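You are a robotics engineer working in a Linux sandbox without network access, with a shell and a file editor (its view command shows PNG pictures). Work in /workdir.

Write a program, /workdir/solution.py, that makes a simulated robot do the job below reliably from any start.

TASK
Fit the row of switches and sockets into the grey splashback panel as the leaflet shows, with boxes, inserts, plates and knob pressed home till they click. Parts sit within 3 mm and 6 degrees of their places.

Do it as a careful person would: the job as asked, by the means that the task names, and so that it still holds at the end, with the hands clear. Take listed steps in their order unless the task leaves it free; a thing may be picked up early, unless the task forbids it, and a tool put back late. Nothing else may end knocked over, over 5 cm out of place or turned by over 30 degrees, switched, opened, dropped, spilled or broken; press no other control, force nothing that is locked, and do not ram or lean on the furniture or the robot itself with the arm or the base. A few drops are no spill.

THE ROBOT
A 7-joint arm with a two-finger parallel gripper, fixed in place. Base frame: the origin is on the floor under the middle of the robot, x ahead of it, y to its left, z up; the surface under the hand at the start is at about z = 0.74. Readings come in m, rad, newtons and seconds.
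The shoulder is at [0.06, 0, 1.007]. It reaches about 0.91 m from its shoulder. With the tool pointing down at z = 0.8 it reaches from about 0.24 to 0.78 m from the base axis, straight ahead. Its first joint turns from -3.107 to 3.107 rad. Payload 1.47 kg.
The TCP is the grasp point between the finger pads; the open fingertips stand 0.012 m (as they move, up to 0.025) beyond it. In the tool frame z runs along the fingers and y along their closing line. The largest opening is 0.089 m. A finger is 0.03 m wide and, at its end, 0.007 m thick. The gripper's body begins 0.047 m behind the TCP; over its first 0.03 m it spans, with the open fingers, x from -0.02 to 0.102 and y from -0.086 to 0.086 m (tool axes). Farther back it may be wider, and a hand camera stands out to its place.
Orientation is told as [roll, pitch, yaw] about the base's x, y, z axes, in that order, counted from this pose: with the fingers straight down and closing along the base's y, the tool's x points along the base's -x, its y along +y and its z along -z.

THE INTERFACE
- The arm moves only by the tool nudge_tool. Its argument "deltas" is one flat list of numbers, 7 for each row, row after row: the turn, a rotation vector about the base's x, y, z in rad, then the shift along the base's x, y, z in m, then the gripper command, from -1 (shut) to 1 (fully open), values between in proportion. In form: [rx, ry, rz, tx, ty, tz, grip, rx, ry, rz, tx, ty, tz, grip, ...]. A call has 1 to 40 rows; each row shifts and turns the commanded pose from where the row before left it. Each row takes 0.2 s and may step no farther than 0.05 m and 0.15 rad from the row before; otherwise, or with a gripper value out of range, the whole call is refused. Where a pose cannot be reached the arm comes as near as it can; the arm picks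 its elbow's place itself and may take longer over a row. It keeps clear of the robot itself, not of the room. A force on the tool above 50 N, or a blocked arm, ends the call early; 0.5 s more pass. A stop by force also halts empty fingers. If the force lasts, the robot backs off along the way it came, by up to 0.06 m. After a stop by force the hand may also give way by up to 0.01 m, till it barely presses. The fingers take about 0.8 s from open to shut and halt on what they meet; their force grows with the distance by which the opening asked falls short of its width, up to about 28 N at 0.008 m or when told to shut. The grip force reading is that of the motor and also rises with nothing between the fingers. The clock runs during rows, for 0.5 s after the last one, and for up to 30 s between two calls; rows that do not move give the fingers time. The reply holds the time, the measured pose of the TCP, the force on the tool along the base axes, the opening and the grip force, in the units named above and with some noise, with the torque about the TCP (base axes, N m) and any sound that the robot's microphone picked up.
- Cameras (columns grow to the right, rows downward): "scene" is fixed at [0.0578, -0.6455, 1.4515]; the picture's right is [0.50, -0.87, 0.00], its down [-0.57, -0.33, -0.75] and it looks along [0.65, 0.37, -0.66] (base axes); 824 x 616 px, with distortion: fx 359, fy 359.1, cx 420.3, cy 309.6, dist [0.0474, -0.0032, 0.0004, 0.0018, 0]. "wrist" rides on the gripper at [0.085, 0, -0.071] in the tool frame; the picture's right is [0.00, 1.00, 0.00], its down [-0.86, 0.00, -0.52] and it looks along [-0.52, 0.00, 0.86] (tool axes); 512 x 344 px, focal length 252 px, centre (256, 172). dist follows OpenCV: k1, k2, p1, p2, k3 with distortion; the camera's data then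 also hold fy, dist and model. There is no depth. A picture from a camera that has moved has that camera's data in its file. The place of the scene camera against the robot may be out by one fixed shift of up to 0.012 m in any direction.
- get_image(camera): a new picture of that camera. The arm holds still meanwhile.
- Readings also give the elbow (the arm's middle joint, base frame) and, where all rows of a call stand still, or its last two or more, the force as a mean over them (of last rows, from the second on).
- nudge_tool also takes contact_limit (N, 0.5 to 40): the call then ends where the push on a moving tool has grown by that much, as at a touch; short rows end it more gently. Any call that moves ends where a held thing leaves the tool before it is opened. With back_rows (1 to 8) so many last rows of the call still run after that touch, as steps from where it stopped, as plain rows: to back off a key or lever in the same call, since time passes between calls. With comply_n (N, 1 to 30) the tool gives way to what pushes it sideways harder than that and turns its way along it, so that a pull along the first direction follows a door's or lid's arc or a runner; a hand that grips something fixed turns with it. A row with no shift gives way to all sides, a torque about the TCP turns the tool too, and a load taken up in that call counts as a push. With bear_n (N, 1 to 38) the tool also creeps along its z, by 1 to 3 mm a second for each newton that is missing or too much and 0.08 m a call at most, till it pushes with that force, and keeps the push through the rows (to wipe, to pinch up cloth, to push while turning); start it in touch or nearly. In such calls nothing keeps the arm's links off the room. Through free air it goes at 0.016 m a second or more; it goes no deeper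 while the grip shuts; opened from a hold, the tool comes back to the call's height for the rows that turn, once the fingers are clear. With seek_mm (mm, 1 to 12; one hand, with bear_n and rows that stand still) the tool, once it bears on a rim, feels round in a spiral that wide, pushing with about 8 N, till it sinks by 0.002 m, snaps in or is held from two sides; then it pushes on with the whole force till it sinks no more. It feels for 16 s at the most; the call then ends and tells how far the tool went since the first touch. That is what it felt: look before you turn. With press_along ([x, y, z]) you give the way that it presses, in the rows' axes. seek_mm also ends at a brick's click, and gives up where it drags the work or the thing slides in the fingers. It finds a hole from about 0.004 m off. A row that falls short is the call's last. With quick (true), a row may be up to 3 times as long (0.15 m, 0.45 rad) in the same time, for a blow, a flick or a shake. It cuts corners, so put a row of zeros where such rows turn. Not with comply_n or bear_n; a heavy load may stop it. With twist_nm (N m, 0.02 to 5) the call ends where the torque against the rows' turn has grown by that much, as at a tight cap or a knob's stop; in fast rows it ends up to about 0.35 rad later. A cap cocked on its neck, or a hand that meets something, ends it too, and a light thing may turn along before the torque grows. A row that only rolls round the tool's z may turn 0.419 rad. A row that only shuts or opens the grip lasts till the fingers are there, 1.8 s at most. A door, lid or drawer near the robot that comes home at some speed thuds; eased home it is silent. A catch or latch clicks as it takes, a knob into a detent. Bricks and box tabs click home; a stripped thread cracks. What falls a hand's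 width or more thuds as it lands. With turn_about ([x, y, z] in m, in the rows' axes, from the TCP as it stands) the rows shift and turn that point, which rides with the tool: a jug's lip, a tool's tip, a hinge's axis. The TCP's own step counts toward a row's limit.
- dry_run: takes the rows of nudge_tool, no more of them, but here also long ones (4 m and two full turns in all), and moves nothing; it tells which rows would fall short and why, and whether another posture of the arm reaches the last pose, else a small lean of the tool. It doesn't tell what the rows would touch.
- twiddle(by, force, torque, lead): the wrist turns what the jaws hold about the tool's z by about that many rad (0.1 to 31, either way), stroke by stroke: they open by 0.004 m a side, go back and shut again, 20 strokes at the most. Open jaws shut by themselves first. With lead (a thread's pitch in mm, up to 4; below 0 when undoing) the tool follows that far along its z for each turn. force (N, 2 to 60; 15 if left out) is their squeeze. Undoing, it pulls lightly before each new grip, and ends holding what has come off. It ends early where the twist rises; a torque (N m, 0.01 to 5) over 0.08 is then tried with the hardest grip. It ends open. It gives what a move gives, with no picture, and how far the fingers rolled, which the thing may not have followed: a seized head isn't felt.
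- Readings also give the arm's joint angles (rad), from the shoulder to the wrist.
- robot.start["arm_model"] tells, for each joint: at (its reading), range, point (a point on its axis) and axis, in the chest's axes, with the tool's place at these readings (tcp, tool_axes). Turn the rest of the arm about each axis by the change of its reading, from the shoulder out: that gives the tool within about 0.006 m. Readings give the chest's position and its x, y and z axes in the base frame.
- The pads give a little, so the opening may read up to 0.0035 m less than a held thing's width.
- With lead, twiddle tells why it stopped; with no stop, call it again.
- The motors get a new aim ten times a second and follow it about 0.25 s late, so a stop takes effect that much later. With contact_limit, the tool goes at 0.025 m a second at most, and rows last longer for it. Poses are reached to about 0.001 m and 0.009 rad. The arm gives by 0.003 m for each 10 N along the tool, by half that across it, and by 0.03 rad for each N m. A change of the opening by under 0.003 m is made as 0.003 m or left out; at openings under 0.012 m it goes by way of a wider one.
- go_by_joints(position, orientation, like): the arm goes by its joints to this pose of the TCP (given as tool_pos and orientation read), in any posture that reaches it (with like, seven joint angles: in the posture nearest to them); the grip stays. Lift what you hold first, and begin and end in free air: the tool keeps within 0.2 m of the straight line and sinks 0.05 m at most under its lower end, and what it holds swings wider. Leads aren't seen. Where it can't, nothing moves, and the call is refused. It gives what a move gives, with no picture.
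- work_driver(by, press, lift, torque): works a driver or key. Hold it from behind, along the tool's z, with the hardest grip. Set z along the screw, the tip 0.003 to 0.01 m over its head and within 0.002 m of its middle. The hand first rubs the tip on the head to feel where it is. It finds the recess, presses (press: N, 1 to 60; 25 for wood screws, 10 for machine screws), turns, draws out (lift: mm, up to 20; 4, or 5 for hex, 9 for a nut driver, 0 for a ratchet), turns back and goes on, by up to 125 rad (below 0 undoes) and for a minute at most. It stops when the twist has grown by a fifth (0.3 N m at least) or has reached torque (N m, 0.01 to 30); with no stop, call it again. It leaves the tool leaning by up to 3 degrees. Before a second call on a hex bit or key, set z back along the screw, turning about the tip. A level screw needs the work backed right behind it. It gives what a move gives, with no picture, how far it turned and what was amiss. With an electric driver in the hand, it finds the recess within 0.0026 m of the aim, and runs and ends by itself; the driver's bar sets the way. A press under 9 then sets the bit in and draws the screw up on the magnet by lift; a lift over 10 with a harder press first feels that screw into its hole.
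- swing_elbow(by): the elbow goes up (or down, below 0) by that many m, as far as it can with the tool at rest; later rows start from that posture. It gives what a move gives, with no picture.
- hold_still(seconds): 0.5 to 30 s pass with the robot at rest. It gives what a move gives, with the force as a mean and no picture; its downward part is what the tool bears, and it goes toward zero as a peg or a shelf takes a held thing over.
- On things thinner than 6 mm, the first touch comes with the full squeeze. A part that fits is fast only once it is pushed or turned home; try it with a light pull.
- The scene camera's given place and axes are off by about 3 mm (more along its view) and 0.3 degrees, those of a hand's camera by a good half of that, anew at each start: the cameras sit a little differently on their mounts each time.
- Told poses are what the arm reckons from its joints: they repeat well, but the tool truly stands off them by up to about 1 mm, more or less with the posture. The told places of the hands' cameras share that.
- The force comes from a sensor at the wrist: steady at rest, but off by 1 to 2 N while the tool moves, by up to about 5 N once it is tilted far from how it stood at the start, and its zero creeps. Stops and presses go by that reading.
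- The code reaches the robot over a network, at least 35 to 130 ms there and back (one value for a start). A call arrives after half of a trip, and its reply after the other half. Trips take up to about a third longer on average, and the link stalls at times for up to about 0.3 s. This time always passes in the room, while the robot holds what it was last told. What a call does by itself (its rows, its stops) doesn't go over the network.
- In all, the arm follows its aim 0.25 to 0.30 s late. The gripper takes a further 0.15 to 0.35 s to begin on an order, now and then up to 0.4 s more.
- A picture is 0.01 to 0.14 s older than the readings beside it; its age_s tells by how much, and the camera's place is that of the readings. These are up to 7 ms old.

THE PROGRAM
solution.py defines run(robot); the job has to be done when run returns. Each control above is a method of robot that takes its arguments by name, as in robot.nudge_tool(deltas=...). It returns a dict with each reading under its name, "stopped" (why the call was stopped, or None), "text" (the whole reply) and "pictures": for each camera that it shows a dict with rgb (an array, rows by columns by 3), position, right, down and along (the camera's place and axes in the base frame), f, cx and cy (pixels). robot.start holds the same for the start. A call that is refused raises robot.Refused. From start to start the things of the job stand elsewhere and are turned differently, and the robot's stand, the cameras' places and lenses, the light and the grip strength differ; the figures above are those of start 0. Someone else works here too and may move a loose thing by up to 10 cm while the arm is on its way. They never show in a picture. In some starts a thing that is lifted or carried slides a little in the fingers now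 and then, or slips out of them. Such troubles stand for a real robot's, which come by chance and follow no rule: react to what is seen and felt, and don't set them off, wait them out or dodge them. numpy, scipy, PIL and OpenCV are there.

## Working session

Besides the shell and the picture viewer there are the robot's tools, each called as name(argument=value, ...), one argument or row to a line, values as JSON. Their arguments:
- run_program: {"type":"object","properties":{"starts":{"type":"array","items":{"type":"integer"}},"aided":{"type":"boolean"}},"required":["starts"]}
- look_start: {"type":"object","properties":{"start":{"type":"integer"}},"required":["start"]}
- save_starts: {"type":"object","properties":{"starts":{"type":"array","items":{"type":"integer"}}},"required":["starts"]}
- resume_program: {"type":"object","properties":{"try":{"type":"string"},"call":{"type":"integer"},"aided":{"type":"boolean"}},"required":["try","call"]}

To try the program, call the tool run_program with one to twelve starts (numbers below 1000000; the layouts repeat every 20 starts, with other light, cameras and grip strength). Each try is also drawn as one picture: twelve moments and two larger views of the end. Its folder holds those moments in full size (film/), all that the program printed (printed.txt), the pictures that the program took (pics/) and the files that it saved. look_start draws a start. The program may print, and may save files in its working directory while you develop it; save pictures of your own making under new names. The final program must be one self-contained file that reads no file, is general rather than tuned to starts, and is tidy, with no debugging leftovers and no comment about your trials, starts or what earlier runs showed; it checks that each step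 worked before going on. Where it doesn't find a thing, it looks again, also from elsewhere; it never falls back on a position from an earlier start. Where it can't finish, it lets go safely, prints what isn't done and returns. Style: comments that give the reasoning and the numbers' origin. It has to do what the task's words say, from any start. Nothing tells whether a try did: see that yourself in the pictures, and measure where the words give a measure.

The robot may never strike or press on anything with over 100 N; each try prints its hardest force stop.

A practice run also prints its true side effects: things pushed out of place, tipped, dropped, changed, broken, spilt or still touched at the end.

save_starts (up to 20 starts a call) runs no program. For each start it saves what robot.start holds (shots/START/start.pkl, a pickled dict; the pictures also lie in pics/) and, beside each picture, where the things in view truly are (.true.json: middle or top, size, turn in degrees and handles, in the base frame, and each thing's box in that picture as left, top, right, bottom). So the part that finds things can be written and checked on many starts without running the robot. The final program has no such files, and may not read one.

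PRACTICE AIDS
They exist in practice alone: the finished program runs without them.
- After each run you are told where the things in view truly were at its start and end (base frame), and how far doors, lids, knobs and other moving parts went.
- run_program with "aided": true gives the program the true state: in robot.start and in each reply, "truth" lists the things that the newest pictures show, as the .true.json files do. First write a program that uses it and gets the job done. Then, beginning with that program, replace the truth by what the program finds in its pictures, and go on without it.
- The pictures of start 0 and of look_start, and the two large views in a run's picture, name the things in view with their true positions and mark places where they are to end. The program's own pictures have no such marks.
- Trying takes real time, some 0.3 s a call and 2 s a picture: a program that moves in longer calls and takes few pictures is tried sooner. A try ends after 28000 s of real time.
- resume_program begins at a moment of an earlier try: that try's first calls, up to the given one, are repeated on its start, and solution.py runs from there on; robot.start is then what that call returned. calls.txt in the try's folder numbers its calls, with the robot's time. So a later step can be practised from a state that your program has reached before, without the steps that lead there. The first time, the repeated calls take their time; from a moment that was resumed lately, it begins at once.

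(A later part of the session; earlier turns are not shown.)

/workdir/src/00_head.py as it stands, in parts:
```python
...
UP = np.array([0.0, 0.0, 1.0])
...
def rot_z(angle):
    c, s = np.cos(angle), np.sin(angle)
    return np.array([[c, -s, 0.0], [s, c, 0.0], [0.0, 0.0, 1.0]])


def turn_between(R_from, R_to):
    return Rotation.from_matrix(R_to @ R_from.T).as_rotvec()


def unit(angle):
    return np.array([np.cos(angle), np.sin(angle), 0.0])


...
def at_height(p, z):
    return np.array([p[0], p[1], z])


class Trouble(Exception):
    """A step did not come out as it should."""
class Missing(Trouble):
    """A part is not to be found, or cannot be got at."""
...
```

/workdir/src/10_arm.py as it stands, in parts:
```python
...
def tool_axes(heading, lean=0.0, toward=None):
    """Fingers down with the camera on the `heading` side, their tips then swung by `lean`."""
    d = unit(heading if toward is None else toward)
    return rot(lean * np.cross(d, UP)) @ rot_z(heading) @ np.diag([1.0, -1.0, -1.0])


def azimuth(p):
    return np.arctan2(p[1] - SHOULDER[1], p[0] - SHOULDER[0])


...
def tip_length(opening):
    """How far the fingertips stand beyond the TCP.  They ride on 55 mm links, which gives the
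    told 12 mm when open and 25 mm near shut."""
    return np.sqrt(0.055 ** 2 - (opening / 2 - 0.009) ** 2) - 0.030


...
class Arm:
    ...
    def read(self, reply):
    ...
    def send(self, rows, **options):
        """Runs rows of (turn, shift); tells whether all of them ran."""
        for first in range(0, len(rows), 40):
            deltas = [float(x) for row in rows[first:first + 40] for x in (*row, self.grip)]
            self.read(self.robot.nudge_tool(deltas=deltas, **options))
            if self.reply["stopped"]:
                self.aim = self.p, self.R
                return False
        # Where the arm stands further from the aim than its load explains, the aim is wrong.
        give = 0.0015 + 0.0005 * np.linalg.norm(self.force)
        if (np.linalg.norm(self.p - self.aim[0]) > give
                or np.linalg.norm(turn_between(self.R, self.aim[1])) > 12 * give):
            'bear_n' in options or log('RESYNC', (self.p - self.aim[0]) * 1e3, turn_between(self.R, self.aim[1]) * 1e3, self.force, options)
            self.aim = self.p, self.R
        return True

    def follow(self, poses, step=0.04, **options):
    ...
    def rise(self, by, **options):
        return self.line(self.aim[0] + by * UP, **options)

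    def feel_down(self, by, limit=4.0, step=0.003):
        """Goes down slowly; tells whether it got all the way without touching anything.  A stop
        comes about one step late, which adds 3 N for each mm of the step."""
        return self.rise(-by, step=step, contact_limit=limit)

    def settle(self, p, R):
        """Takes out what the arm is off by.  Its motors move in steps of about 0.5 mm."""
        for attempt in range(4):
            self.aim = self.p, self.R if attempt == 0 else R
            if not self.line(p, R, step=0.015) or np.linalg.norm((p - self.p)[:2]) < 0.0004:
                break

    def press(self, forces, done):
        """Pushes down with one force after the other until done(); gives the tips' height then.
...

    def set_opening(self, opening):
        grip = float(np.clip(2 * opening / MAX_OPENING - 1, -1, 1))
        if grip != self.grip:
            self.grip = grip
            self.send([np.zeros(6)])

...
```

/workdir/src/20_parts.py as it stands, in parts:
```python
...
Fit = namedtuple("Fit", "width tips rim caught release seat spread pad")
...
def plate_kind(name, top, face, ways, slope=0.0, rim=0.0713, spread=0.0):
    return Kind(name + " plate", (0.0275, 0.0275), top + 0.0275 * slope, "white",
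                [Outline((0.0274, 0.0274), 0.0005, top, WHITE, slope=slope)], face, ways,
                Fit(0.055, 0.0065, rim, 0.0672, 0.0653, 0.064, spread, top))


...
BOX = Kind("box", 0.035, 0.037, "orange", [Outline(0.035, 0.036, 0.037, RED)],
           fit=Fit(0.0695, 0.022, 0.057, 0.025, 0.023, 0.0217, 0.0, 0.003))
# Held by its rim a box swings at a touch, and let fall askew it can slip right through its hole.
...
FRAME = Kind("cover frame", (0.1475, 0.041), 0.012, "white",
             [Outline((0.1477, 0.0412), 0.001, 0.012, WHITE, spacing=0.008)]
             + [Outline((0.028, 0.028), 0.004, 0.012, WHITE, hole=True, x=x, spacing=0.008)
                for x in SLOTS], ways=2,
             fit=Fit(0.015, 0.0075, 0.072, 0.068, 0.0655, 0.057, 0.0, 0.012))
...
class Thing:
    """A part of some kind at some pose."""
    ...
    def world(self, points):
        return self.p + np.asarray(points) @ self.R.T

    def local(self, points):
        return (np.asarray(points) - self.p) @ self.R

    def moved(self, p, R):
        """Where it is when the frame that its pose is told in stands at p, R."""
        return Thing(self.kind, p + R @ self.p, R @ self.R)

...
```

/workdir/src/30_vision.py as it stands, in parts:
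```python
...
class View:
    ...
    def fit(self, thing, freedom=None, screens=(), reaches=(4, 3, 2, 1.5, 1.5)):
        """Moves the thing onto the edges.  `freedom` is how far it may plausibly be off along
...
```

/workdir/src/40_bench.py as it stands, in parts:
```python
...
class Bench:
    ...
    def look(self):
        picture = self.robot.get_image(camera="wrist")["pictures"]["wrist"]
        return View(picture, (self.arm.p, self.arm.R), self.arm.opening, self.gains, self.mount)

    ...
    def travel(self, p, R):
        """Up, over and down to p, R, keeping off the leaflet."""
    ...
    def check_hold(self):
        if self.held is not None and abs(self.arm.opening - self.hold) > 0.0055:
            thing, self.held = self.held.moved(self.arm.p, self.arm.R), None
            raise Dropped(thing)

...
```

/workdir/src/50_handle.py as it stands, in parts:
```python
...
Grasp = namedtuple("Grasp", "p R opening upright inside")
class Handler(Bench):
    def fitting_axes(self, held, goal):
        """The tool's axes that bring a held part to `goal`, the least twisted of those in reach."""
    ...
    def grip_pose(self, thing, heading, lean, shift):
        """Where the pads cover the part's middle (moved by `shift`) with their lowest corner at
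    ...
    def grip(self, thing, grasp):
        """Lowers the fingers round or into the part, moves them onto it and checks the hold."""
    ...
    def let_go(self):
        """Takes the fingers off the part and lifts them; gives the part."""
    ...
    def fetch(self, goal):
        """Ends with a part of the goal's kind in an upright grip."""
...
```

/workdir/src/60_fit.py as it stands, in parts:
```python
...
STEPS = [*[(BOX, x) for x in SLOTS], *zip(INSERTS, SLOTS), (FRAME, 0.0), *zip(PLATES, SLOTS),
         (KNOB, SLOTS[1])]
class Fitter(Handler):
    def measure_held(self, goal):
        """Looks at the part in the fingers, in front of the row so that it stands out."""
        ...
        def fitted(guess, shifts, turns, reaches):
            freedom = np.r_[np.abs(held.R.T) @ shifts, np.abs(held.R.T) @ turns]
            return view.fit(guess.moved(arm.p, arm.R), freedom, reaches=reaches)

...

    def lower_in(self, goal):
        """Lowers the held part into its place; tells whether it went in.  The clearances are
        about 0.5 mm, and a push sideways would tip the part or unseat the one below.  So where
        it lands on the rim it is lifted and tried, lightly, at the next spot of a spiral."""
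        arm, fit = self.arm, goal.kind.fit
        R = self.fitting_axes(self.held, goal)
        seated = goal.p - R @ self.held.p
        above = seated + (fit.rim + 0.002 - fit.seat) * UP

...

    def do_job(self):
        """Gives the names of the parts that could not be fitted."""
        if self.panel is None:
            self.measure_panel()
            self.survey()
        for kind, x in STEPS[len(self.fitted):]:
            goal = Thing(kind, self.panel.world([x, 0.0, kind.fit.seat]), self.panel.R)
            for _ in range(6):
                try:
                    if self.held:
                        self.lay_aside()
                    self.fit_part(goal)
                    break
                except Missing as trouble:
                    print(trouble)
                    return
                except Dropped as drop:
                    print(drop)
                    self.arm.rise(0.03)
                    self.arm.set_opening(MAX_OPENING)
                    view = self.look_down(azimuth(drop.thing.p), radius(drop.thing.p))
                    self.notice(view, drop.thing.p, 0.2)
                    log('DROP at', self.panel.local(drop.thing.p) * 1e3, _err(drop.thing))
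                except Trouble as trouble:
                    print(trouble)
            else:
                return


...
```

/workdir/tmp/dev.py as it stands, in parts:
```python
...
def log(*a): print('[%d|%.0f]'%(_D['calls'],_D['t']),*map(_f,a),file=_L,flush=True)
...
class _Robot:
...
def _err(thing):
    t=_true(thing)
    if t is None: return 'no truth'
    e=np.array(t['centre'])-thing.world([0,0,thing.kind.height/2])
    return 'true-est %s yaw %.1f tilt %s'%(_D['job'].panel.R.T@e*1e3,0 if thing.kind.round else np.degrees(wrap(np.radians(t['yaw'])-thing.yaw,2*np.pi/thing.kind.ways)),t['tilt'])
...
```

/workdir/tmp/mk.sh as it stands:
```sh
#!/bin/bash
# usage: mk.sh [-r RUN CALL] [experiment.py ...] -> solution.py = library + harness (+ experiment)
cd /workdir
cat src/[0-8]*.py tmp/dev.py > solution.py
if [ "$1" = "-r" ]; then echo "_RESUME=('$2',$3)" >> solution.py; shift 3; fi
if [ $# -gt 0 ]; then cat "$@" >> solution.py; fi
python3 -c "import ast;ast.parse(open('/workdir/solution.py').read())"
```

View /workdir/start0/pics/000_scene.png

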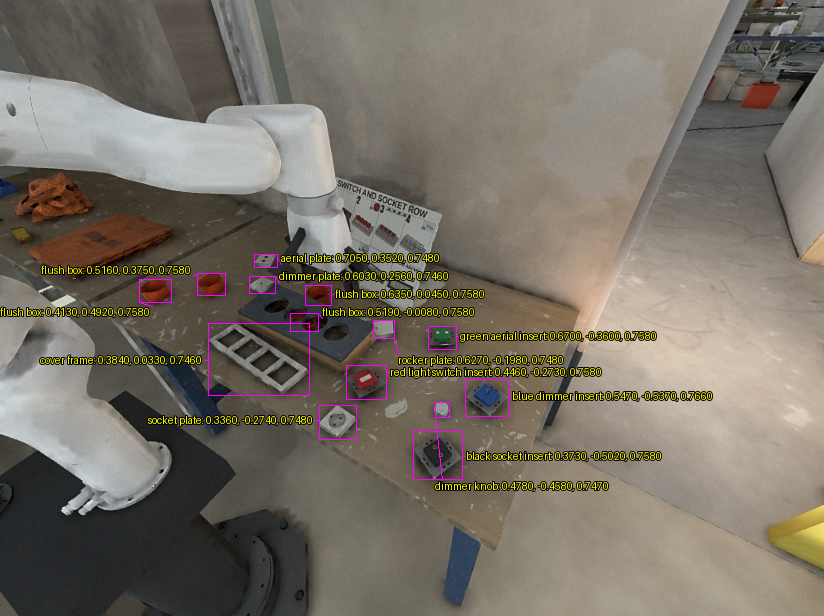

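```bash
cd /workdir; cat > tmp/e4.py <<'E'
def run(robot):
    j=Fitter(_Robot(robot)); arm=j.arm
    kind,x=STEPS[len(j.fitted)]
    goal=Thing(kind,j.panel.world([x,0,kind.fit.seat]),j.panel.R); fit=kind.fit
    j.fetch(goal); j.measure_held(goal)
    def st(tag,look=False):
        if look: j.look()
        b=j.held.moved(arm.p,arm.R)
        fr=Thing(FRAME,j.panel.world([0,0,0.057]),j.panel.R)
        log(tag,'foot',(goal.local(b.p)+fit.seat*UP)*1e3,'open',arm.opening*1e3,'F',j.panel.R.T@arm.force,_err(b) if look else '',_err(fr) if look else '',arm.reply['stopped'] and 'STOP')
    R=j.fitting_axes(j.held,goal); seated=goal.p-R@j.held.p; above=seated+(fit.rim+0.002-fit.seat)*UP
    j.travel(above,R); arm.settle(above,R); st('above',True)
    for d in [(0,0),(1.5,0),(-1.5,0),(0,1.5),(0,-1.5),(0,0)]:
        arm.follow([(at_height(arm.p,above[2]),arm.R),(above+j.panel.R@np.r_[d,0]*1e-3,R)],step=0.01); st('  over %s'%(d,))
        arm.feel_down(0.008,step=0.001); st('down')
    for f in (8,14,20,26):
        arm.send([np.zeros(6)]*4,bear_n=float(f),press_along=[float(x) for x in -UP-0.23*unit(azimuth(arm.p))]); st('bear %d'%f,True)
E
tmp/mk.sh -r 031_start121 309 tmp/e4.py
```

```text
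(no output)
```

resume_program(
  try="031_start121",
  call=309,
  aided=true,
)

```text
start 121: the program ran to its end; ended at 629 s after 43 calls; force stops 0; side effects: row socket face is still touched; picture: runs/032_start121/film.png
truly, at the start (base frame, m): cover frame middle [0.412, 0.21, 0.746], turned -49.0 degrees; flush box middle [0.472, 0.493, 0.758], turned 139.0 degrees; flush box middle [0.121, 0.448, 0.758], turned 28.0 degrees; flush box middle [0.286, 0.511, 0.758], turned -76.0 degrees; flush box middle [0.166, 0.556, 0.758], turned 8.0 degrees; red light switch insert middle [0.594, 0.368, 0.758], turned 33.0 degrees; blue dimmer insert middle [0.552, 0.053, 0.766], turned -146.0 degrees; black socket insert middle [0.661, 0.156, 0.758], turned 3.0 degrees; green aerial insert middle [0.683, -0.056, 0.758], turned -44.0 degrees; rocker plate middle [0.719, 0.268, 0.748], turned 106.0 degrees; dimmer plate middle [0.36, 0.602, 0.746], turned -25.0 degrees; socket plate middle [0.901, 0.075, 0.748], turned -131.0 degrees; aerial plate middle [0.273, 0.679, 0.748], turned -81.0 degrees; dimmer knob middle [0.749, -0.119, 0.747], turned 155.0 degrees
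truly, at the end (base frame, m): cover frame middle [0.487, 0.317, 0.803], turned -45.0 degrees; blue dimmer insert middle [0.461, 0.342, 0.801], turned -135.0 degrees; green aerial insert middle [0.562, 0.241, 0.793], turned -45.0 degrees; rocker plate middle [0.411, 0.392, 0.812], turned -45.0 degrees; dimmer plate middle [0.461, 0.342, 0.81], turned -45.0 degrees; socket plate middle [0.512, 0.292, 0.812], turned -45.0 degrees; aerial plate middle [0.273, 0.679, 0.748], turned -81.0 degrees; dimmer knob middle [0.749, -0.119, 0.747], turned 155.0 degrees; leaflet middle [0.636, 0.58, 0.873], turned -47.0 degrees
```

```bash
cd /workdir; tmp/L "" . 260
```

```text
[312|564] approach #1 socket plate score 1.00 true-est [0.1 1.4 0.2] yaw -0.3 tilt 0 r 0.84 lean 0.98 twist 0.63 open 71 RELOCATE 4.3s
[316|572]   grip 58.4 F [-0.3 -0.2 -0.2] q [-0.3  1.5  0.9  0.8  0.   0.4 -1.2]
[320|580]   laid aside at [368.5   0.3   0. ]
[323|587] approach #2 socket plate score 1.00 true-est [-0.   0.2  0.2] yaw 0.1 tilt 0 r 0.69 lean 0.00 twist -0.80 open 71 upright 3.9s
[327|595]   grip 54.5 F [-0.5 -0.4 -0.1] q [ 0.1  1.  -0.   1.1  0.   1.1  0.8]
[329|600]   match 0.8654 0.8654
[329|600]   held #3 True shift [ 0.1 -0.3  0.5] turn [ 1.2 -2.1  0.1] true-est [0.2 0.1 0.6] yaw 0.3 tilt 0 open 54.5
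[332|604] above foot [-0.5  0.1 72.8] open 54.5000 F [ 0.5 -0.4 -0.4] true-est [ 0.7  0.5 -3.6] yaw -0.1 tilt 1 true-est [ 0.5  0.5 -0.1] yaw 0.0 tilt 0 None
[333|605]   over (0, 0) foot [-0.5  0.1 72.8] open 54.5000 F [-0.1 -0.6 -0.5]   None
[334|607] down foot [-0.1  0.1 69. ] open 54.5000 F [-0.3 -1.   0.5]   STOP
[335|608]   over (1.5, 0) foot [ 0.4 -0.1 72.8] open 54.5000 F [-2.  -0.4 -0.5]   None
[336|610] down foot [ 0.4 -0.2 69.1] open 54.5000 F [-1.5 -0.8 -0.7]   STOP
[337|611]   over (-1.5, 0) foot [ 0.3  0.4 73.3] open 54.5000 F [-0.3 -0.7 -0.3]   None
[338|613] down foot [-0.4 -0.2 68.8] open 54.5000 F [-0.1 -1.1  0.1]   STOP
[339|614]   over (0, 1.5) foot [-0.1  0.6 74. ] open 54.5000 F [ 0.6 -2.5  1.3]   None
[340|615] down foot [-0.2  1.  74.1] open 54.5000 F [ 0.1 -1.7 -0.1]   STOP
[341|616]   over (0, -1.5) foot [ 0.2 -0.3 73. ] open 54.5000 F [-0.1 -0.4 -0.4]   None
[342|619] down foot [ 0.3 -0.2 68.7] open 54.5000 F [-0.4 -0.8  0.5]   STOP
[343|620]   over (0, 0) foot [-0.1 -0.6 72.9] open 54.5000 F [-0.3 -0.1 -0.5]   None
[344|623] down foot [-0.1 -0.2 69. ] open 54.5000 F [-0.3 -0.8  0.4]   STOP
[346|624] bear 8 foot [ 0.  -0.  68.5] open 54.5000 F [-0.2 -1.5  8.4] true-est [ 0.3  0.6 -3.3] yaw 0.1 tilt 1 true-est [ 0.5  0.5 -0.1] yaw 0.0 tilt 0 None
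[348|626] bear 14 foot [ 0.2 -0.1 68.2] open 54.5000 F [-0.4 -3.7 14.8] true-est [ 0.1  0.7 -3. ] yaw 0.1 tilt 1 true-est [ 0.5  0.5 -0.1] yaw 0.0 tilt 0 None
[350|627] bear 20 foot [ 0.2 -0.5 67.3] open 54.5000 F [-0.1 -6.5 20.3] true-est [ 0.1  1.1 -3. ] yaw -0.0 tilt 0 true-est [ 0.5  0.5 -0.1] yaw 0.0 tilt 0 None
[352|629] bear 26 foot [ 0.2 -0.4 67.1] open 54.5000 F [ -0.9 -10.   28.6] true-est [ 0.1  1.  -2.8] yaw 0.1 tilt 0 true-est [ 0.5  0.5 -0.1] yaw 0.0 tilt 0 None
```

```bash
cd /workdir; tmp/mk.sh -r 031_start123 242 tmp/e4.py
```

```text
(no output)
```

resume_program(
  try="031_start123",
  call=242,
  aided=true,
)

```text
start 123: the program ran to its end; ended at 506 s after 35 calls; force stops 0; side effects: row switch face is still touched; picture: runs/033_start123/film.png
truly, at the start (base frame, m): cover frame middle [0.306, 0.281, 0.746], turned -47.0 degrees; flush box middle [0.141, 0.434, 0.758], turned -90.0 degrees; flush box middle [0.002, 0.585, 0.758], turned 70.0 degrees; flush box middle [0.466, 0.51, 0.758], turned 39.0 degrees; flush box middle [0.241, 0.59, 0.758], turned -12.0 degrees; red light switch insert middle [0.662, -0.072, 0.758], turned 21.0 degrees; blue dimmer insert middle [0.508, 0.109, 0.766], turned -76.0 degrees; black socket insert middle [0.64, 0.169, 0.758], turned 170.0 degrees; green aerial insert middle [0.588, 0.03, 0.758], turned -33.0 degrees; rocker plate middle [0.641, 0.336, 0.748], turned 172.0 degrees; dimmer plate middle [0.389, 0.571, 0.746], turned 13.0 degrees; socket plate middle [0.788, 0.319, 0.748], turned -166.0 degrees; aerial plate middle [0.332, 0.661, 0.748], turned 28.0 degrees; dimmer knob middle [0.727, 0.012, 0.747], turned -178.0 degrees
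truly, at the end (base frame, m): cover frame middle [0.452, 0.352, 0.803], turned -45.0 degrees; red light switch insert middle [0.376, 0.427, 0.793], turned 135.0 degrees; blue dimmer insert middle [0.426, 0.377, 0.801], turned -46.0 degrees; black socket insert middle [0.476, 0.327, 0.793], turned 135.0 degrees; green aerial insert middle [0.526, 0.277, 0.793], turned -45.0 degrees; rocker plate middle [0.376, 0.428, 0.816], turned -45.0 degrees; dimmer plate middle [0.389, 0.571, 0.746], turned 13.0 degrees; socket plate middle [0.788, 0.319, 0.748], turned -166.0 degrees; aerial plate middle [0.332, 0.661, 0.748], turned 28.0 degrees; dimmer knob middle [0.727, 0.012, 0.747], turned -178.0 degrees; leaflet middle [0.619, 0.603, 0.873], turned -49.0 degrees
```

```bash
cd /workdir; tmp/L "" . 260
```

```text
[245|462] approach #1 rocker plate score 1.00 true-est [ 0.8 -0.6  0.5] yaw 0.3 tilt 0 r 0.68 lean 0.00 twist -2.25 open 71 upright 4.7s
[249|470]   grip 54.5 F [ 0.6 -0.5  0.1] q [ 0.6  1.  -0.1  1.2  0.1  1.   2.2]
[251|476]   match 0.7885 0.7885
[251|476]   held #2 True shift [0.  0.3 0.2] turn [-0.4  3.1 -3. ] true-est [ 0.9 -0.2  1.1] yaw -0.5 tilt 0 open 54.5
[257|481] above foot [-0.2  0.3 73.4] open 54.5000 F [ 0.5  0.2 -0.6] true-est [ 0.2 -0.4  0.2] yaw 0.1 tilt 0 true-est [ 1.  -0.2  0.1] yaw -0.1 tilt 0 None
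[258|482]   over (0, 0) foot [-0.1  0.3 73.4] open 54.5000 F [ 0.4  0.3 -0.5]   None
[259|484] down foot [-0.1  0.4 69.3] open 54.5000 F [0.8 0.1 0.2]   STOP
[260|485]   over (1.5, 0) foot [ 1.4 -0.2 73.3] open 54.5000 F [1.  0.3 0.1]   None
[261|487] down foot [ 1.6  0.4 70.8] open 54.5000 F [0.7 0.1 0.4]   STOP
[262|488]   over (-1.5, 0) foot [-2.2 -0.9 72.9] open 54.5000 F [0.8 0.6 0. ]   None
[263|490] down foot [-1.6 -0.4 71. ] open 54.5000 F [ 1.2 -0.2  0.4]   STOP
[264|492]   over (0, 1.5) foot [-0.1  0.9 72.9] open 54.5000 F [1.1 0.4 0. ]   None
[265|493] down foot [ 0.3  1.4 70.8] open 54.5000 F [0.8 0.4 0.7]   STOP
[266|494]   over (0, -1.5) foot [ 0.3 -1.8 72.8] open 54.5000 F [ 1.   0.8 -0.1]   None
[267|496] down foot [ 0.1 -1.8 70.8] open 54.5000 F [0.6 1.8 0.4]   STOP
[268|498]   over (0, 0) foot [-0.6 -0.2 73.4] open 54.5000 F [ 0.9  0.4 -0.2]   None
[269|500] down foot [-0.3  0.  69.2] open 54.5000 F [0.8 0.1 0.6]   STOP
[271|501] bear 8 foot [-0.4  0.1 69. ] open 54.5000 F [ 2.  -4.9 10.6] true-est [ 0.4 -0.1  0.6] yaw -0.0 tilt 0 true-est [ 1.  -0.2  0.1] yaw -0.1 tilt 0 None
[273|503] bear 14 foot [-0.4  0.2 68.8] open 54.5000 F [ 1.3 -3.1 14.5] true-est [ 0.3 -0.2  0.7] yaw 0.0 tilt 1 true-est [ 1.  -0.2  0.1] yaw -0.1 tilt 0 None
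[275|504] bear 20 foot [-0.4  0.6 68.3] open 54.5000 F [ 2.  -4.6 21.9] true-est [ 0.4 -0.6  1.2] yaw 0.0 tilt 1 true-est [ 1.  -0.2  0.1] yaw -0.1 tilt 0 None
[277|506] bear 26 foot [-0.3  0.4 67.6] open 54.7000 F [ 2.8 -5.4 28.1] true-est [ 0.2 -0.3  0.9] yaw 0.0 tilt 2 true-est [ 1.  -0.2  0.1] yaw -0.1 tilt 0 None
```

```bash
cd /workdir; cat > tmp/e5.py <<'E'
def run(robot):
    j=Fitter(_Robot(robot)); arm=j.arm
    kind,x=STEPS[len(j.fitted)]
    goal=Thing(kind,j.panel.world([x,0,kind.fit.seat]),j.panel.R); fit=kind.fit
    j.fetch(goal); j.measure_held(goal)
    fr=Thing(FRAME,j.panel.world([0,0,0.057]),j.panel.R)
    pad=goal.world([0,0,fit.pad])
    def st(tag,look=True):
        if look: j.look()
        log(tag,'tip',(goal.local(arm.p)[:2])*1e3,(arm.tip_height-pad[2])*1e3,'F',j.panel.R.T@arm.force,_err(goal),'FR',_err(fr),arm.reply['stopped'] and 'STOP')
    R=j.fitting_axes(j.held,goal); seated=goal.p-R@j.held.p; above=seated+(fit.rim+0.002-fit.seat)*UP
    j.travel(above,R); arm.settle(above,R)
    arm.feel_down(0.008,step=0.001); st('down')
    j.let_go(); st('released')
    arm.set_opening(0.0)
    arm.follow([(at_height(pad, arm.p[2]), arm.aim[1]),(pad + (0.012 + tip_length(0)) * UP, arm.aim[1])], step=0.01)
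    arm.feel_down(0.017,step=0.002); st('touch')
    for f,r in ((4,0.002),(4,0.003),(6,0.003)):
        pts=[np.zeros(3)]+[r*unit(a) for a in np.arange(0,6.3,0.5236)]+[np.zeros(3)]
        rows=[np.zeros(6)]*2+[np.r_[0,0,0,b-a] for a,b in zip(pts,pts[1:])]
        arm.send(rows,bear_n=float(f)); st('rub %d %.3f'%(f,r))
E
tmp/mk.sh -r 031_start123 242 tmp/e5.py
```

```text
(no output)
```

resume_program(
  try="031_start123",
  call=242,
  aided=true,
)

```text
start 123: the program ran to its end; ended at 504 s after 29 calls; force stops 0; side effects: row switch face is still touched; picture: runs/034_start123/film.png
truly, at the start (base frame, m): cover frame middle [0.306, 0.281, 0.746], turned -47.0 degrees; flush box middle [0.141, 0.434, 0.758], turned -90.0 degrees; flush box middle [0.002, 0.585, 0.758], turned 70.0 degrees; flush box middle [0.466, 0.51, 0.758], turned 39.0 degrees; flush box middle [0.241, 0.59, 0.758], turned -12.0 degrees; red light switch insert middle [0.662, -0.072, 0.758], turned 21.0 degrees; blue dimmer insert middle [0.508, 0.109, 0.766], turned -76.0 degrees; black socket insert middle [0.64, 0.169, 0.758], turned 170.0 degrees; green aerial insert middle [0.588, 0.03, 0.758], turned -33.0 degrees; rocker plate middle [0.641, 0.336, 0.748], turned 172.0 degrees; dimmer plate middle [0.389, 0.571, 0.746], turned 13.0 degrees; socket plate middle [0.788, 0.319, 0.748], turned -166.0 degrees; aerial plate middle [0.332, 0.661, 0.748], turned 28.0 degrees; dimmer knob middle [0.727, 0.012, 0.747], turned -178.0 degrees
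truly, at the end (base frame, m): cover frame middle [0.451, 0.352, 0.803], turned -45.0 degrees; blue dimmer insert middle [0.426, 0.377, 0.801], turned -46.0 degrees; black socket insert middle [0.476, 0.327, 0.793], turned 135.0 degrees; rocker plate middle [0.376, 0.428, 0.813], turned -46.0 degrees; dimmer plate middle [0.389, 0.571, 0.746], turned 13.0 degrees; socket plate middle [0.788, 0.319, 0.748], turned -166.0 degrees; aerial plate middle [0.332, 0.661, 0.748], turned 28.0 degrees; dimmer knob middle [0.727, 0.012, 0.747], turned -178.0 degrees; leaflet middle [0.619, 0.603, 0.873], turned -49.0 degrees
```

```bash
cd /workdir; tmp/L "" . 260
```

```text
[245|462] approach #1 rocker plate score 1.00 true-est [ 0.8 -0.6  0.5] yaw 0.1 tilt 0 r 0.68 lean 0.00 twist -2.25 open 71 upright 5.4s
[249|470]   grip 54.7 F [ 0.7 -0.2 -0.1] q [ 0.6  1.  -0.1  1.2  0.1  1.   2.2]
[251|476]   match 0.7885 0.7885
[251|476]   held #2 True shift [0.2 0.1 0.1] turn [ 0.1 -0.3 -5.6] true-est [0.7 0.  0.8] yaw -0.5 tilt 0 open 54.7
[258|484] down tip [ 0.2 -5.8] -1.1899 F [ 0.2  0.6 -0.5] true-est [ 1.5 -0.   6.5] yaw -0.1 tilt 0 FR true-est [ 1.  -0.2  0.1] yaw -0.1 tilt 0 STOP
[261|486] released tip [-0.2 -6. ] 30.3381 F [ 0.8  1.1 -0.2] true-est [ 0.8 -0.7  1.5] yaw -0.1 tilt 0 FR true-est [ 1.  -0.2  0.1] yaw -0.1 tilt 0 None
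[265|492] touch tip [0.  0.4] 2.2001 F [1.1 0.6 0.9] true-est [ 0.  -0.   1.5] yaw -0.1 tilt 0 FR true-est [ 1.  -0.2  0.1] yaw -0.1 tilt 0 STOP
[267|496] rub 4 0.002 tip [-0.  -0.1] 2.1001 F [1.3 0.2 3.5] true-est [ 0.  -0.   1.5] yaw -1.1 tilt 0 FR true-est [ 0.3 -0.9  0.1] yaw -0.1 tilt 0 None
[269|500] rub 4 0.003 tip [1.3 0.1] 2.1004 F [1.6 1.4 2.8] true-est [-0.7 -0.7  1.5] yaw -0.1 tilt 0 FR true-est [ 0.3 -0.9  0.1] yaw -0.1 tilt 0 None
[271|504] rub 6 0.003 tip [0.1 0.2] 1.9005 F [1.6 0.6 6. ] true-est [ 0.  -0.   1.5] yaw -1.1 tilt 0 FR true-est [ 0.3 -0.9  0.1] yaw -0.1 tilt 0 None
```

```bash
cd /workdir; sed -i 's|above=seated+(fit.rim+0.002-fit.seat)\*UP|above=seated+(fit.rim+0.002-fit.seat)*UP+j.panel.R@[-0.0007,0,0]|' tmp/e5.py; tmp/mk.sh -r 031_start123 242 tmp/e5.py
```

```text
(no output)
```

resume_program(
  try="031_start123",
  call=242,
  aided=true,
)

```text
start 123: the program ran to its end; ended at 504 s after 29 calls; force stops 0; side effects: row switch face is still touched; picture: runs/035_start123/film.png
truly, at the start (base frame, m): cover frame middle [0.306, 0.281, 0.746], turned -47.0 degrees; flush box middle [0.141, 0.434, 0.758], turned -90.0 degrees; flush box middle [0.002, 0.585, 0.758], turned 70.0 degrees; flush box middle [0.466, 0.51, 0.758], turned 39.0 degrees; flush box middle [0.241, 0.59, 0.758], turned -12.0 degrees; red light switch insert middle [0.662, -0.072, 0.758], turned 21.0 degrees; blue dimmer insert middle [0.508, 0.109, 0.766], turned -76.0 degrees; black socket insert middle [0.64, 0.169, 0.758], turned 170.0 degrees; green aerial insert middle [0.588, 0.03, 0.758], turned -33.0 degrees; rocker plate middle [0.641, 0.336, 0.748], turned 172.0 degrees; dimmer plate middle [0.389, 0.571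, 0.746], turned 13.0 degrees; socket plate middle [0.788, 0.319, 0.748], turned -166.0 degrees; aerial plate middle [0.332, 0.661, 0.748], turned 28.0 degrees; dimmer knob middle [0.727, 0.012, 0.747], turned -178.0 degrees
truly, at the end (base frame, m): cover frame middle [0.451, 0.352, 0.803], turned -45.0 degrees; blue dimmer insert middle [0.426, 0.377, 0.801], turned -46.0 degrees; black socket insert middle [0.476, 0.327, 0.793], turned 135.0 degrees; rocker plate middle [0.376, 0.428, 0.813], turned -46.0 degrees; dimmer plate middle [0.389, 0.571, 0.746], turned 13.0 degrees; socket plate middle [0.788, 0.319, 0.748], turned -166.0 degrees; aerial plate middle [0.332, 0.661, 0.748], turned 28.0 degrees; dimmer knob middle [0.727, 0.012, 0.747], turned -178.0 degrees; leaflet middle [0.619, 0.603, 0.873], turned -49.0 degrees
```

```bash
cd /workdir; tmp/L "" . 260
```

```text
[245|462] approach #1 rocker plate score 1.00 true-est [ 0.8 -0.6  0.5] yaw 0.3 tilt 0 r 0.68 lean 0.00 twist -2.25 open 71 upright 5.3s
[249|471]   grip 54.7 F [ 1.1 -0.1  2. ] q [ 0.6  1.  -0.1  1.2  0.1  1.   2.2]
[251|476]   match 0.8077 0.8077
[251|476]   held #2 True shift [ 0.2 -0.2  0.4] turn [-2.   3.1 -4.7] true-est [ 0.3 -0.3  0.9] yaw -0.4 tilt 0 open 54.5
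[258|484] down tip [-0.3 -5.8] -1.1253 F [1.1 0.5 0.3] true-est [ 0.  -0.   5.5] yaw -0.1 tilt 1 FR true-est [ 1.  -0.2  0.1] yaw -0.1 tilt 0 STOP
[261|486] released tip [-0.7 -5.9] 30.2380 F [0.8 0.8 0. ] true-est [ 0.8 -0.7  3.5] yaw -0.1 tilt 5 FR true-est [ 1.  -0.2  0.1] yaw -0.1 tilt 0 None
[265|492] touch tip [0.3 0.4] 4.3999 F [1.  0.6 0.6] true-est [ 0.8 -0.7  3.5] yaw -0.1 tilt 5 FR true-est [ 1.  -0.2  0.1] yaw -0.1 tilt 0 STOP
[267|496] rub 4 0.002 tip [-0.4  0.3] 2.1002 F [0.1 1.1 4.3] true-est [ 0.8 -0.7  1.5] yaw -1.1 tilt 0 FR true-est [ 0.3 -0.9  0.1] yaw -0.1 tilt 0 None
[269|500] rub 4 0.003 tip [2.  0.2] 2.2998 F [2.7 0.4 3.7] true-est [ 0.  -0.   1.5] yaw -0.1 tilt 0 FR true-est [ 0.3 -0.9  0.1] yaw -0.1 tilt 0 None
[271|504] rub 6 0.003 tip [-0.4 -1.2] 1.9999 F [ 0.4 -2.4  6. ] true-est [ 0.  -0.   1.5] yaw -1.1 tilt 1 FR true-est [ 0.3 -0.9  0.1] yaw -0.1 tilt 0 None
```

```bash
cd /workdir; cat > tmp/e6.py <<'E'
OFF=(0.002,0.0015,0.012)
def run(robot):
    j=Fitter(_Robot(robot)); arm=j.arm
    kind,x=STEPS[len(j.fitted)]
    goal=Thing(kind,j.panel.world([x,0,kind.fit.seat]),j.panel.R); fit=kind.fit
    j.fetch(goal); j.measure_held(goal)
    def st(tag,look=True):
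        if look: j.look()
        log(tag,'tip',(goal.local(arm.p)[:2])*1e3,(arm.tip_height-goal.p[2]-0.012)*1e3,'F',j.panel.R.T@arm.force,_err(goal),arm.reply['stopped'] and 'STOP')
    bad=Thing(kind,goal.world([OFF[0],OFF[1],0]),rot_z(OFF[2])@goal.R)
    j.lower_in(bad); j.let_go(); st('released')
    arm.set_opening(0.0)
    for x in (-0.141,0.141,-0.141,0.141):
        pad=goal.world([x,0,0.012])
        j.travel(pad + (0.016 + tip_length(0.0)) * UP, tool_axes(goal.yaw + np.pi / 2))
        arm.feel_down(0.02); st('touch %.2f'%x)
        for f,r in ((4,0.002),(4,0.004)):
            if arm.tip_height-pad[2]<0.0012: break
            pts=[np.zeros(3)]+[r*unit(a) for a in np.arange(0,6.3,0.5236)]+[np.zeros(3)]
            rows=[np.zeros(6)]*2+[np.r_[0,0,0,b-a] for a,b in zip(pts,pts[1:])]
            arm.send(rows,bear_n=float(f)); st('rub %d %.3f'%(f,r))
        arm.rise(0.015)
E
tmp/mk.sh -r 031_start126 220 tmp/e6.py
```

```text
(no output)
```

resume_program(
  try="031_start126",
  call=220,
  aided=true,
)

```text
start 126: the program ran to its end; ended at 464 s after 37 calls; force stops 0; side effects: none; picture: runs/036_start126/film.png
truly, at the start (base frame, m): cover frame middle [0.399, 0.234, 0.746], turned -49.0 degrees; flush box middle [0.192, 0.384, 0.758], turned -128.0 degrees; flush box middle [0.077, 0.542, 0.758], turned 150.0 degrees; flush box middle [0.168, 0.591, 0.758], turned 35.0 degrees; flush box middle [0.277, 0.619, 0.758], turned -140.0 degrees; red light switch insert middle [0.622, 0.406, 0.758], turned -164.0 degrees; blue dimmer insert middle [0.597, 0.056, 0.766], turned -124.0 degrees; black socket insert middle [0.645, 0.156, 0.758], turned 150.0 degrees; green aerial insert middle [0.696, -0.003, 0.758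], turned -27.0 degrees; rocker plate middle [0.838, 0.084, 0.748], turned -105.0 degrees; dimmer plate middle [0.37, 0.515, 0.746], turned -120.0 degrees; socket plate middle [0.748, 0.19, 0.748], turned -54.0 degrees; aerial plate middle [0.243, 0.467, 0.748], turned 5.0 degrees; dimmer knob middle [0.777, -0.096, 0.747], turned -150.0 degrees
truly, at the end (base frame, m): cover frame middle [0.487, 0.317, 0.803], turned -45.0 degrees; red light switch insert middle [0.411, 0.392, 0.793], turned 135.0 degrees; blue dimmer insert middle [0.461, 0.342, 0.801], turned -45.0 degrees; black socket insert middle [0.512, 0.292, 0.793], turned 135.0 degrees; green aerial insert middle [0.562, 0.241, 0.793], turned -45.0 degrees; dimmer plate middle [0.37, 0.515, 0.746], turned -120.0 degrees; socket plate middle [0.748, 0.19, 0.748], turned -54.0 degrees; aerial plate middle [0.243, 0.467, 0.748], turned 5.0 degrees; dimmer knob middle [0.777, -0.096, 0.747], turned -150.0 degrees; leaflet middle [0.698, 0.577, 0.873], turned -41.0 degrees
```

```bash
cd /workdir; tmp/L "" . 260
```

```text
[225|416] approach #2 cover frame score 0.95 true-est [-0.8 -0.2 -0.1] yaw 0.0 tilt 0 r 0.41 lean 0.00 twist 0.11 open 31 upright 10.4s
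[229|427]   grip 15.2 F [-1.2  0.3  0.3] q [ 0.2  0.2  0.4  2.5 -0.2  0.5  0. ]
[231|429]   match 0.8815 0.8815
[231|429]   held #3 True shift [ 0.2  0.2 -0.3] turn [-1.7 -0.2  1. ] true-est [-0.9 -0.5 -0.4] yaw 0.3 tilt 0 open 15.2
[237|437]    try 1 [-0.2 -0.2 65.5] -3.1605
[237|437]   lower True [-0.2 -0.2  8.5] F [-0.8  0.7 -0.3]
[240|440] released tip [1.5 1.1] 34.0202 F [-0.9 -0.2  0.3] true-est [-0.7  1.4  1.9] yaw 1.3 tilt 3 None
[244|445] touch -0.14 tip [-141.9   -0.3] 0.4000 F [-1.1 -0.1  0.7] true-est [-0.7  0.  -0.1] yaw 0.3 tilt 0 STOP
[248|451] touch 0.14 tip [141.6  -0. ] 0.4000 F [-1.2 -0.8  0.9] true-est [-0.7  0.  -0.1] yaw 0.3 tilt 0 STOP
[252|457] touch -0.14 tip [-140.6    0.4] 0.6002 F [-1.4 -0.6  0.8] true-est [-0.7  0.  -0.1] yaw 0.3 tilt 0 STOP
[256|463] touch 0.14 tip [140.7   0.2] 0.5998 F [-0.8 -0.9  0.6] true-est [-0.7  0.  -0.1] yaw 0.3 tilt 0 STOP
```

```bash
cd /workdir; sed -i 's|^OFF=.*|OFF=(-0.002,-0.0015,-0.004)|' tmp/e6.py; tmp/mk.sh -r 031_start126 220 tmp/e6.py
```

```text
(no output)
```

resume_program(
  try="031_start126",
  call=220,
  aided=true,
)

```text
start 126: the program ran to its end; ended at 468 s after 39 calls; force stops 0; side effects: none; picture: runs/037_start126/film.png
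truly, at the start (base frame, m): cover frame middle [0.399, 0.234, 0.746], turned -49.0 degrees; flush box middle [0.192, 0.384, 0.758], turned -128.0 degrees; flush box middle [0.077, 0.542, 0.758], turned 150.0 degrees; flush box middle [0.168, 0.591, 0.758], turned 35.0 degrees; flush box middle [0.277, 0.619, 0.758], turned -140.0 degrees; red light switch insert middle [0.622, 0.406, 0.758], turned -164.0 degrees; blue dimmer insert middle [0.597, 0.056, 0.766], turned -124.0 degrees; black socket insert middle [0.645, 0.156, 0.758], turned 150.0 degrees; green aerial insert middle [0.696, -0.003, 0.758], turned -27.0 degrees; rocker plate middle [0.838, 0.084, 0.748], turned -105.0 degrees; dimmer plate middle [0.37, 0.515, 0.746], turned -120.0 degrees; socket plate middle [0.748, 0.19, 0.748], turned -54.0 degrees; aerial plate middle [0.243, 0.467, 0.748], turned 5.0 degrees; dimmer knob middle [0.777, -0.096, 0.747], turned -150.0 degrees
truly, at the end (base frame, m): cover frame middle [0.487, 0.318, 0.803], turned -45.0 degrees; red light switch insert middle [0.411, 0.392, 0.793], turned 135.0 degrees; blue dimmer insert middle [0.461, 0.342, 0.801], turned -45.0 degrees; black socket insert middle [0.512, 0.292, 0.793], turned 135.0 degrees; green aerial insert middle [0.562, 0.241, 0.793], turned -45.0 degrees; dimmer plate middle [0.37, 0.515, 0.746], turned -120.0 degrees; socket plate middle [0.748, 0.19, 0.748], turned -54.0 degrees; aerial plate middle [0.243, 0.467, 0.748], turned 5.0 degrees; dimmer knob middle [0.777, -0.096, 0.747], turned -150.0 degrees; leaflet middle [0.698, 0.577, 0.873], turned -41.0 degrees
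```

```bash
cd /workdir; tmp/L "" . 260
```

```text
[225|417] approach #2 cover frame score 0.96 true-est [-0.7 -0.2 -0.1] yaw 0.1 tilt 0 r 0.41 lean 0.00 twist 0.11 open 31 upright 10.3s
[229|428]   grip 15.2 F [-0.9  0.2  0.2] q [ 0.2  0.2  0.4  2.5 -0.1  0.5 -0. ]
[231|430]   match 0.8889 0.8889
[231|430]   held #3 True shift [ 0.2  0.3 -0.2] turn [ 1.2 -1.4 -0.1] true-est [-0.7 -0.8 -0.7] yaw 0.3 tilt 0 open 15.2
[237|438]    try 1 [ 0.3 -0.5 65.9] 4.0258
[237|438]   lower True [ 0.3 -0.5  8.9] F [-0.8  0.5 -0.3]
[240|440] released tip [-2.1 -1.8] 34.9199 F [-0.8 -0.1  0. ] true-est [-3.5 -2.8  3.9] yaw 0.3 tilt 3 None
[244|446] touch -0.14 tip [-141.2   -0. ] 3.6000 F [-0.8 -0.6  0.3] true-est [-3.5 -2.8  3.9] yaw 0.3 tilt 3 STOP
[246|449] rub 4 0.002 tip [-140.     0.9] 0.2999 F [0.3 0.8 3.7] true-est [-2.1 -0.   1.9] yaw 0.3 tilt 1 None
[247|450] RESYNC [-1.1  0.  -2.5] [ 2.8 -2.8  0. ] [-1.1  0.4  0.1] {}
[250|455] touch 0.14 tip [140.9  -0. ] 0.4998 F [-0.9 -0.2  1. ] true-est [-1.4  0.7 -0.1] yaw 0.3 tilt 0 STOP
[254|461] touch -0.14 tip [-140.7   -0.2] 0.3999 F [-0.8 -0.6  0.8] true-est [-1.4  0.7 -0.1] yaw 0.3 tilt 0 STOP
[258|467] touch 0.14 tip [140.5   0.5] 0.5998 F [-1.5 -1.4  3.5] true-est [-1.4  0.7 -0.1] yaw 0.3 tilt 0 STOP
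```

```bash
cd /workdir; python3 - <<'E'
import re
p='src/10_arm.py'; s=open(p).read()
s=s.replace('''    def set_opening(self, opening):''','''    def rub(self, radius):
        """Drags what is under the fingertips round a circle.  Friction keeps the push sideways
        to about the 4 N that they bear with, which is too little to unseat anything."""
        path = [np.zeros(3)] * 3 + [radius * unit(a) for a in np.linspace(0, 2 * np.pi, 13)]
        self.send([np.r_[0, 0, 0, b - a] for a, b in zip(path, path[1:] + path[:1])], bear_n=4.0)
        self.aim = self.p, self.R

    def set_opening(self, opening):''')
s=s.replace('''            'bear_n' in options or log('RESYNC', (self.p - self.aim[0]) * 1e3, turn_between(self.R, self.aim[1]) * 1e3, self.force, options)
''','')
open(p,'w').write(s)
p='src/20_parts.py'; s=open(p).read()
s=s.replace("Fit(0.055, 0.0065, rim, 0.0672,","Fit(0.055, 0.0065, rim, 0.0699,")
s=s.replace("0.0217, 0.0, 0.003))","0.0217, 0.0, 0.0035))")
open(p,'w').write(s)
p='src/60_fit.py'; s=open(p).read()
a=s.index("    def lower_in"); b=s.index("    def do_job")
s=s[:a]+'''    def lower_in(self, goal, spread):
        """Lowers the held part into its place; tells whether it went in.  The clearances are
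        about 0.5 mm, and a push sideways would tip the part or unseat the one below.  So where
        it lands on the rim it is lifted and tried, lightly, at the next spot of a spiral."""
        arm, fit = self.arm, goal.kind.fit
        R = self.fitting_axes(self.held, goal)
        seated = goal.p - R @ self.held.p
        above = seated + (fit.rim + 0.002 - fit.seat) * UP

        def level():
            return arm.p[2] - seated[2] + fit.seat

        self.travel(above, R)
        arm.settle(above, R)
        for n in range(1, 8):
            # After a touch the arm aims at where it was pushed to: going on follows a chamfer.
            before = np.inf
            while fit.release + 0.001 < level() < before - 0.0007:
                before = level()
                if before > fit.rim - 0.008:
                    arm.feel_down(before - max(fit.release, fit.rim - 0.01), step=0.001)
                else:
                    arm.feel_down(before - fit.release, limit=5.0, step=0.002)
                self.check_hold()
                log('   try', n, (goal.local(self.held.moved(arm.p, arm.R).p) + fit.seat * UP) * 1e3, turn_between(R, arm.R)[2] * 1e3)
            if level() < fit.caught:
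                return True
            arm.follow([(at_height(arm.p, above[2]), arm.R),
                        (above + spread * np.sqrt(n / 6) * unit(2.4 * n), R)], step=0.01)
        arm.rise(0.01)
        return False

    def touch(self, pad, high):
        """Feels how far the face under the fingertips stands above `pad`.  A part that stands
        more than `high` has caught on an edge: it is rubbed about until it drops."""
        arm = self.arm
        arm.feel_down(arm.tip_height - pad[2] + 0.005, step=0.001 if self.held else 0.003)
        for radius in (0.002, 0.003, 0.0045):
            log('  touch', (arm.tip_height - pad[2]) * 1e3)
            if arm.tip_height - pad[2] < high:
                break
            arm.rub(radius)
        return arm.tip_height - pad[2]

    def press_home(self, goal):
        """Presses on the part's middle, harder step by step, until it has clicked and so has
        anything under it that came loose.  Gives how high it then stands above its seat, and
        whether that is home: unlatched, a part stands 1.3 mm higher."""
        arm, fit = self.arm, goal.kind.fit
        wanted, before = sum(thing.kind is not FRAME for thing in {*self.fitted, goal}), arm.clicks
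        pad = goal.world([0.0, 0.0, fit.pad])
        clear = goal.p[2] + goal.kind.height + 0.012
        if self.held is None:           # in a held box the fingertips are on its floor already
            arm.rise(max(clear - arm.tip_height, 0.0))
            arm.set_opening(fit.spread)
            arm.follow([(at_height(pad, arm.p[2]), arm.aim[1]),
                        (pad + (0.012 + tip_length(fit.spread)) * UP, arm.aim[1])], step=0.01)
        proud = self.touch(pad, 0.005 if self.held else 0.003)
        if -0.003 < proud < 0.008:
            proud = arm.press((22.0, 30.0, 38.0), lambda: arm.clicks >= wanted) - pad[2]
        log('  proud', proud * 1e3, arm.clicks, wanted)
        if self.held is None:
            arm.rise(max(clear - arm.tip_height, 0.0))
        return proud, abs(proud) < (0.002 if arm.clicks >= min(wanted, before + 1) else 0.0006)

    def settle_frame(self, goal):
        """The frame has no catch: it drops over the inserts' metal plates, or else rests 4 mm
        higher on them.  Feels its ends in turn; tells whether both are down."""
        arm, down = self.arm, []
        arm.set_opening(0.0)
        for x in (-0.141, 0.141) * 3:
            pad = goal.world([x, 0.0, FRAME.height])
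            self.travel(pad + (0.016 + tip_length(0.0)) * UP, tool_axes(goal.yaw + np.pi / 2))
            down.append(abs(self.touch(pad, 0.0014)) < 0.0014)
            arm.rise(0.015)
            if down[-2:] == [True, True]:
                return True
        return False

    def take_back(self, goal, proud):
        """Lifts a part that has not gone home off its place, to start afresh with it."""
        thing = Thing(goal.kind, goal.p + proud * UP, goal.R)
        heading = np.arctan2(self.arm.R[1, 0], self.arm.R[0, 0])
        p, R = self.grip_pose(thing, heading, 0.0, 0.0)
        self.grip(thing, Grasp(p, R, goal.kind.fit.width + 0.009, True, False))
        self.arm.rise(0.02, step=0.004)

    def fit_part(self, goal):
        kind = goal.kind
        self.fetch(goal)
        # A part may slide in the fingers at any time, so it is measured anew for each search.
        for spread in (0.001, 0.0014, 0.002):
            if kind is not BOX:
                self.measure_held(goal)
            if self.lower_in(goal, spread):
                break
        else:
            raise Trouble(f"the {kind.name} does not go in")
        if kind is not BOX:
            self.let_go()
        if kind is FRAME:
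            if not self.settle_frame(goal):
                raise Missing("the frame is high")
        else:
            for _ in range(2):
                proud, home = self.press_home(goal)
                if home:
                    break
            else:
                if self.held is None:
                    self.take_back(goal, proud)
                raise Trouble(f"the {kind.name} did not click home")
            if self.held:
                self.let_go()
        self.fitted.append(goal)

'''+s[b:]
open(p,'w').write(s)
E
tmp/mk.sh; tmp/L 022_start112 "PRINT|DROP|TROUBLE|held|RESULT|heard" 200 | head -40
```

```text
(no output)
```

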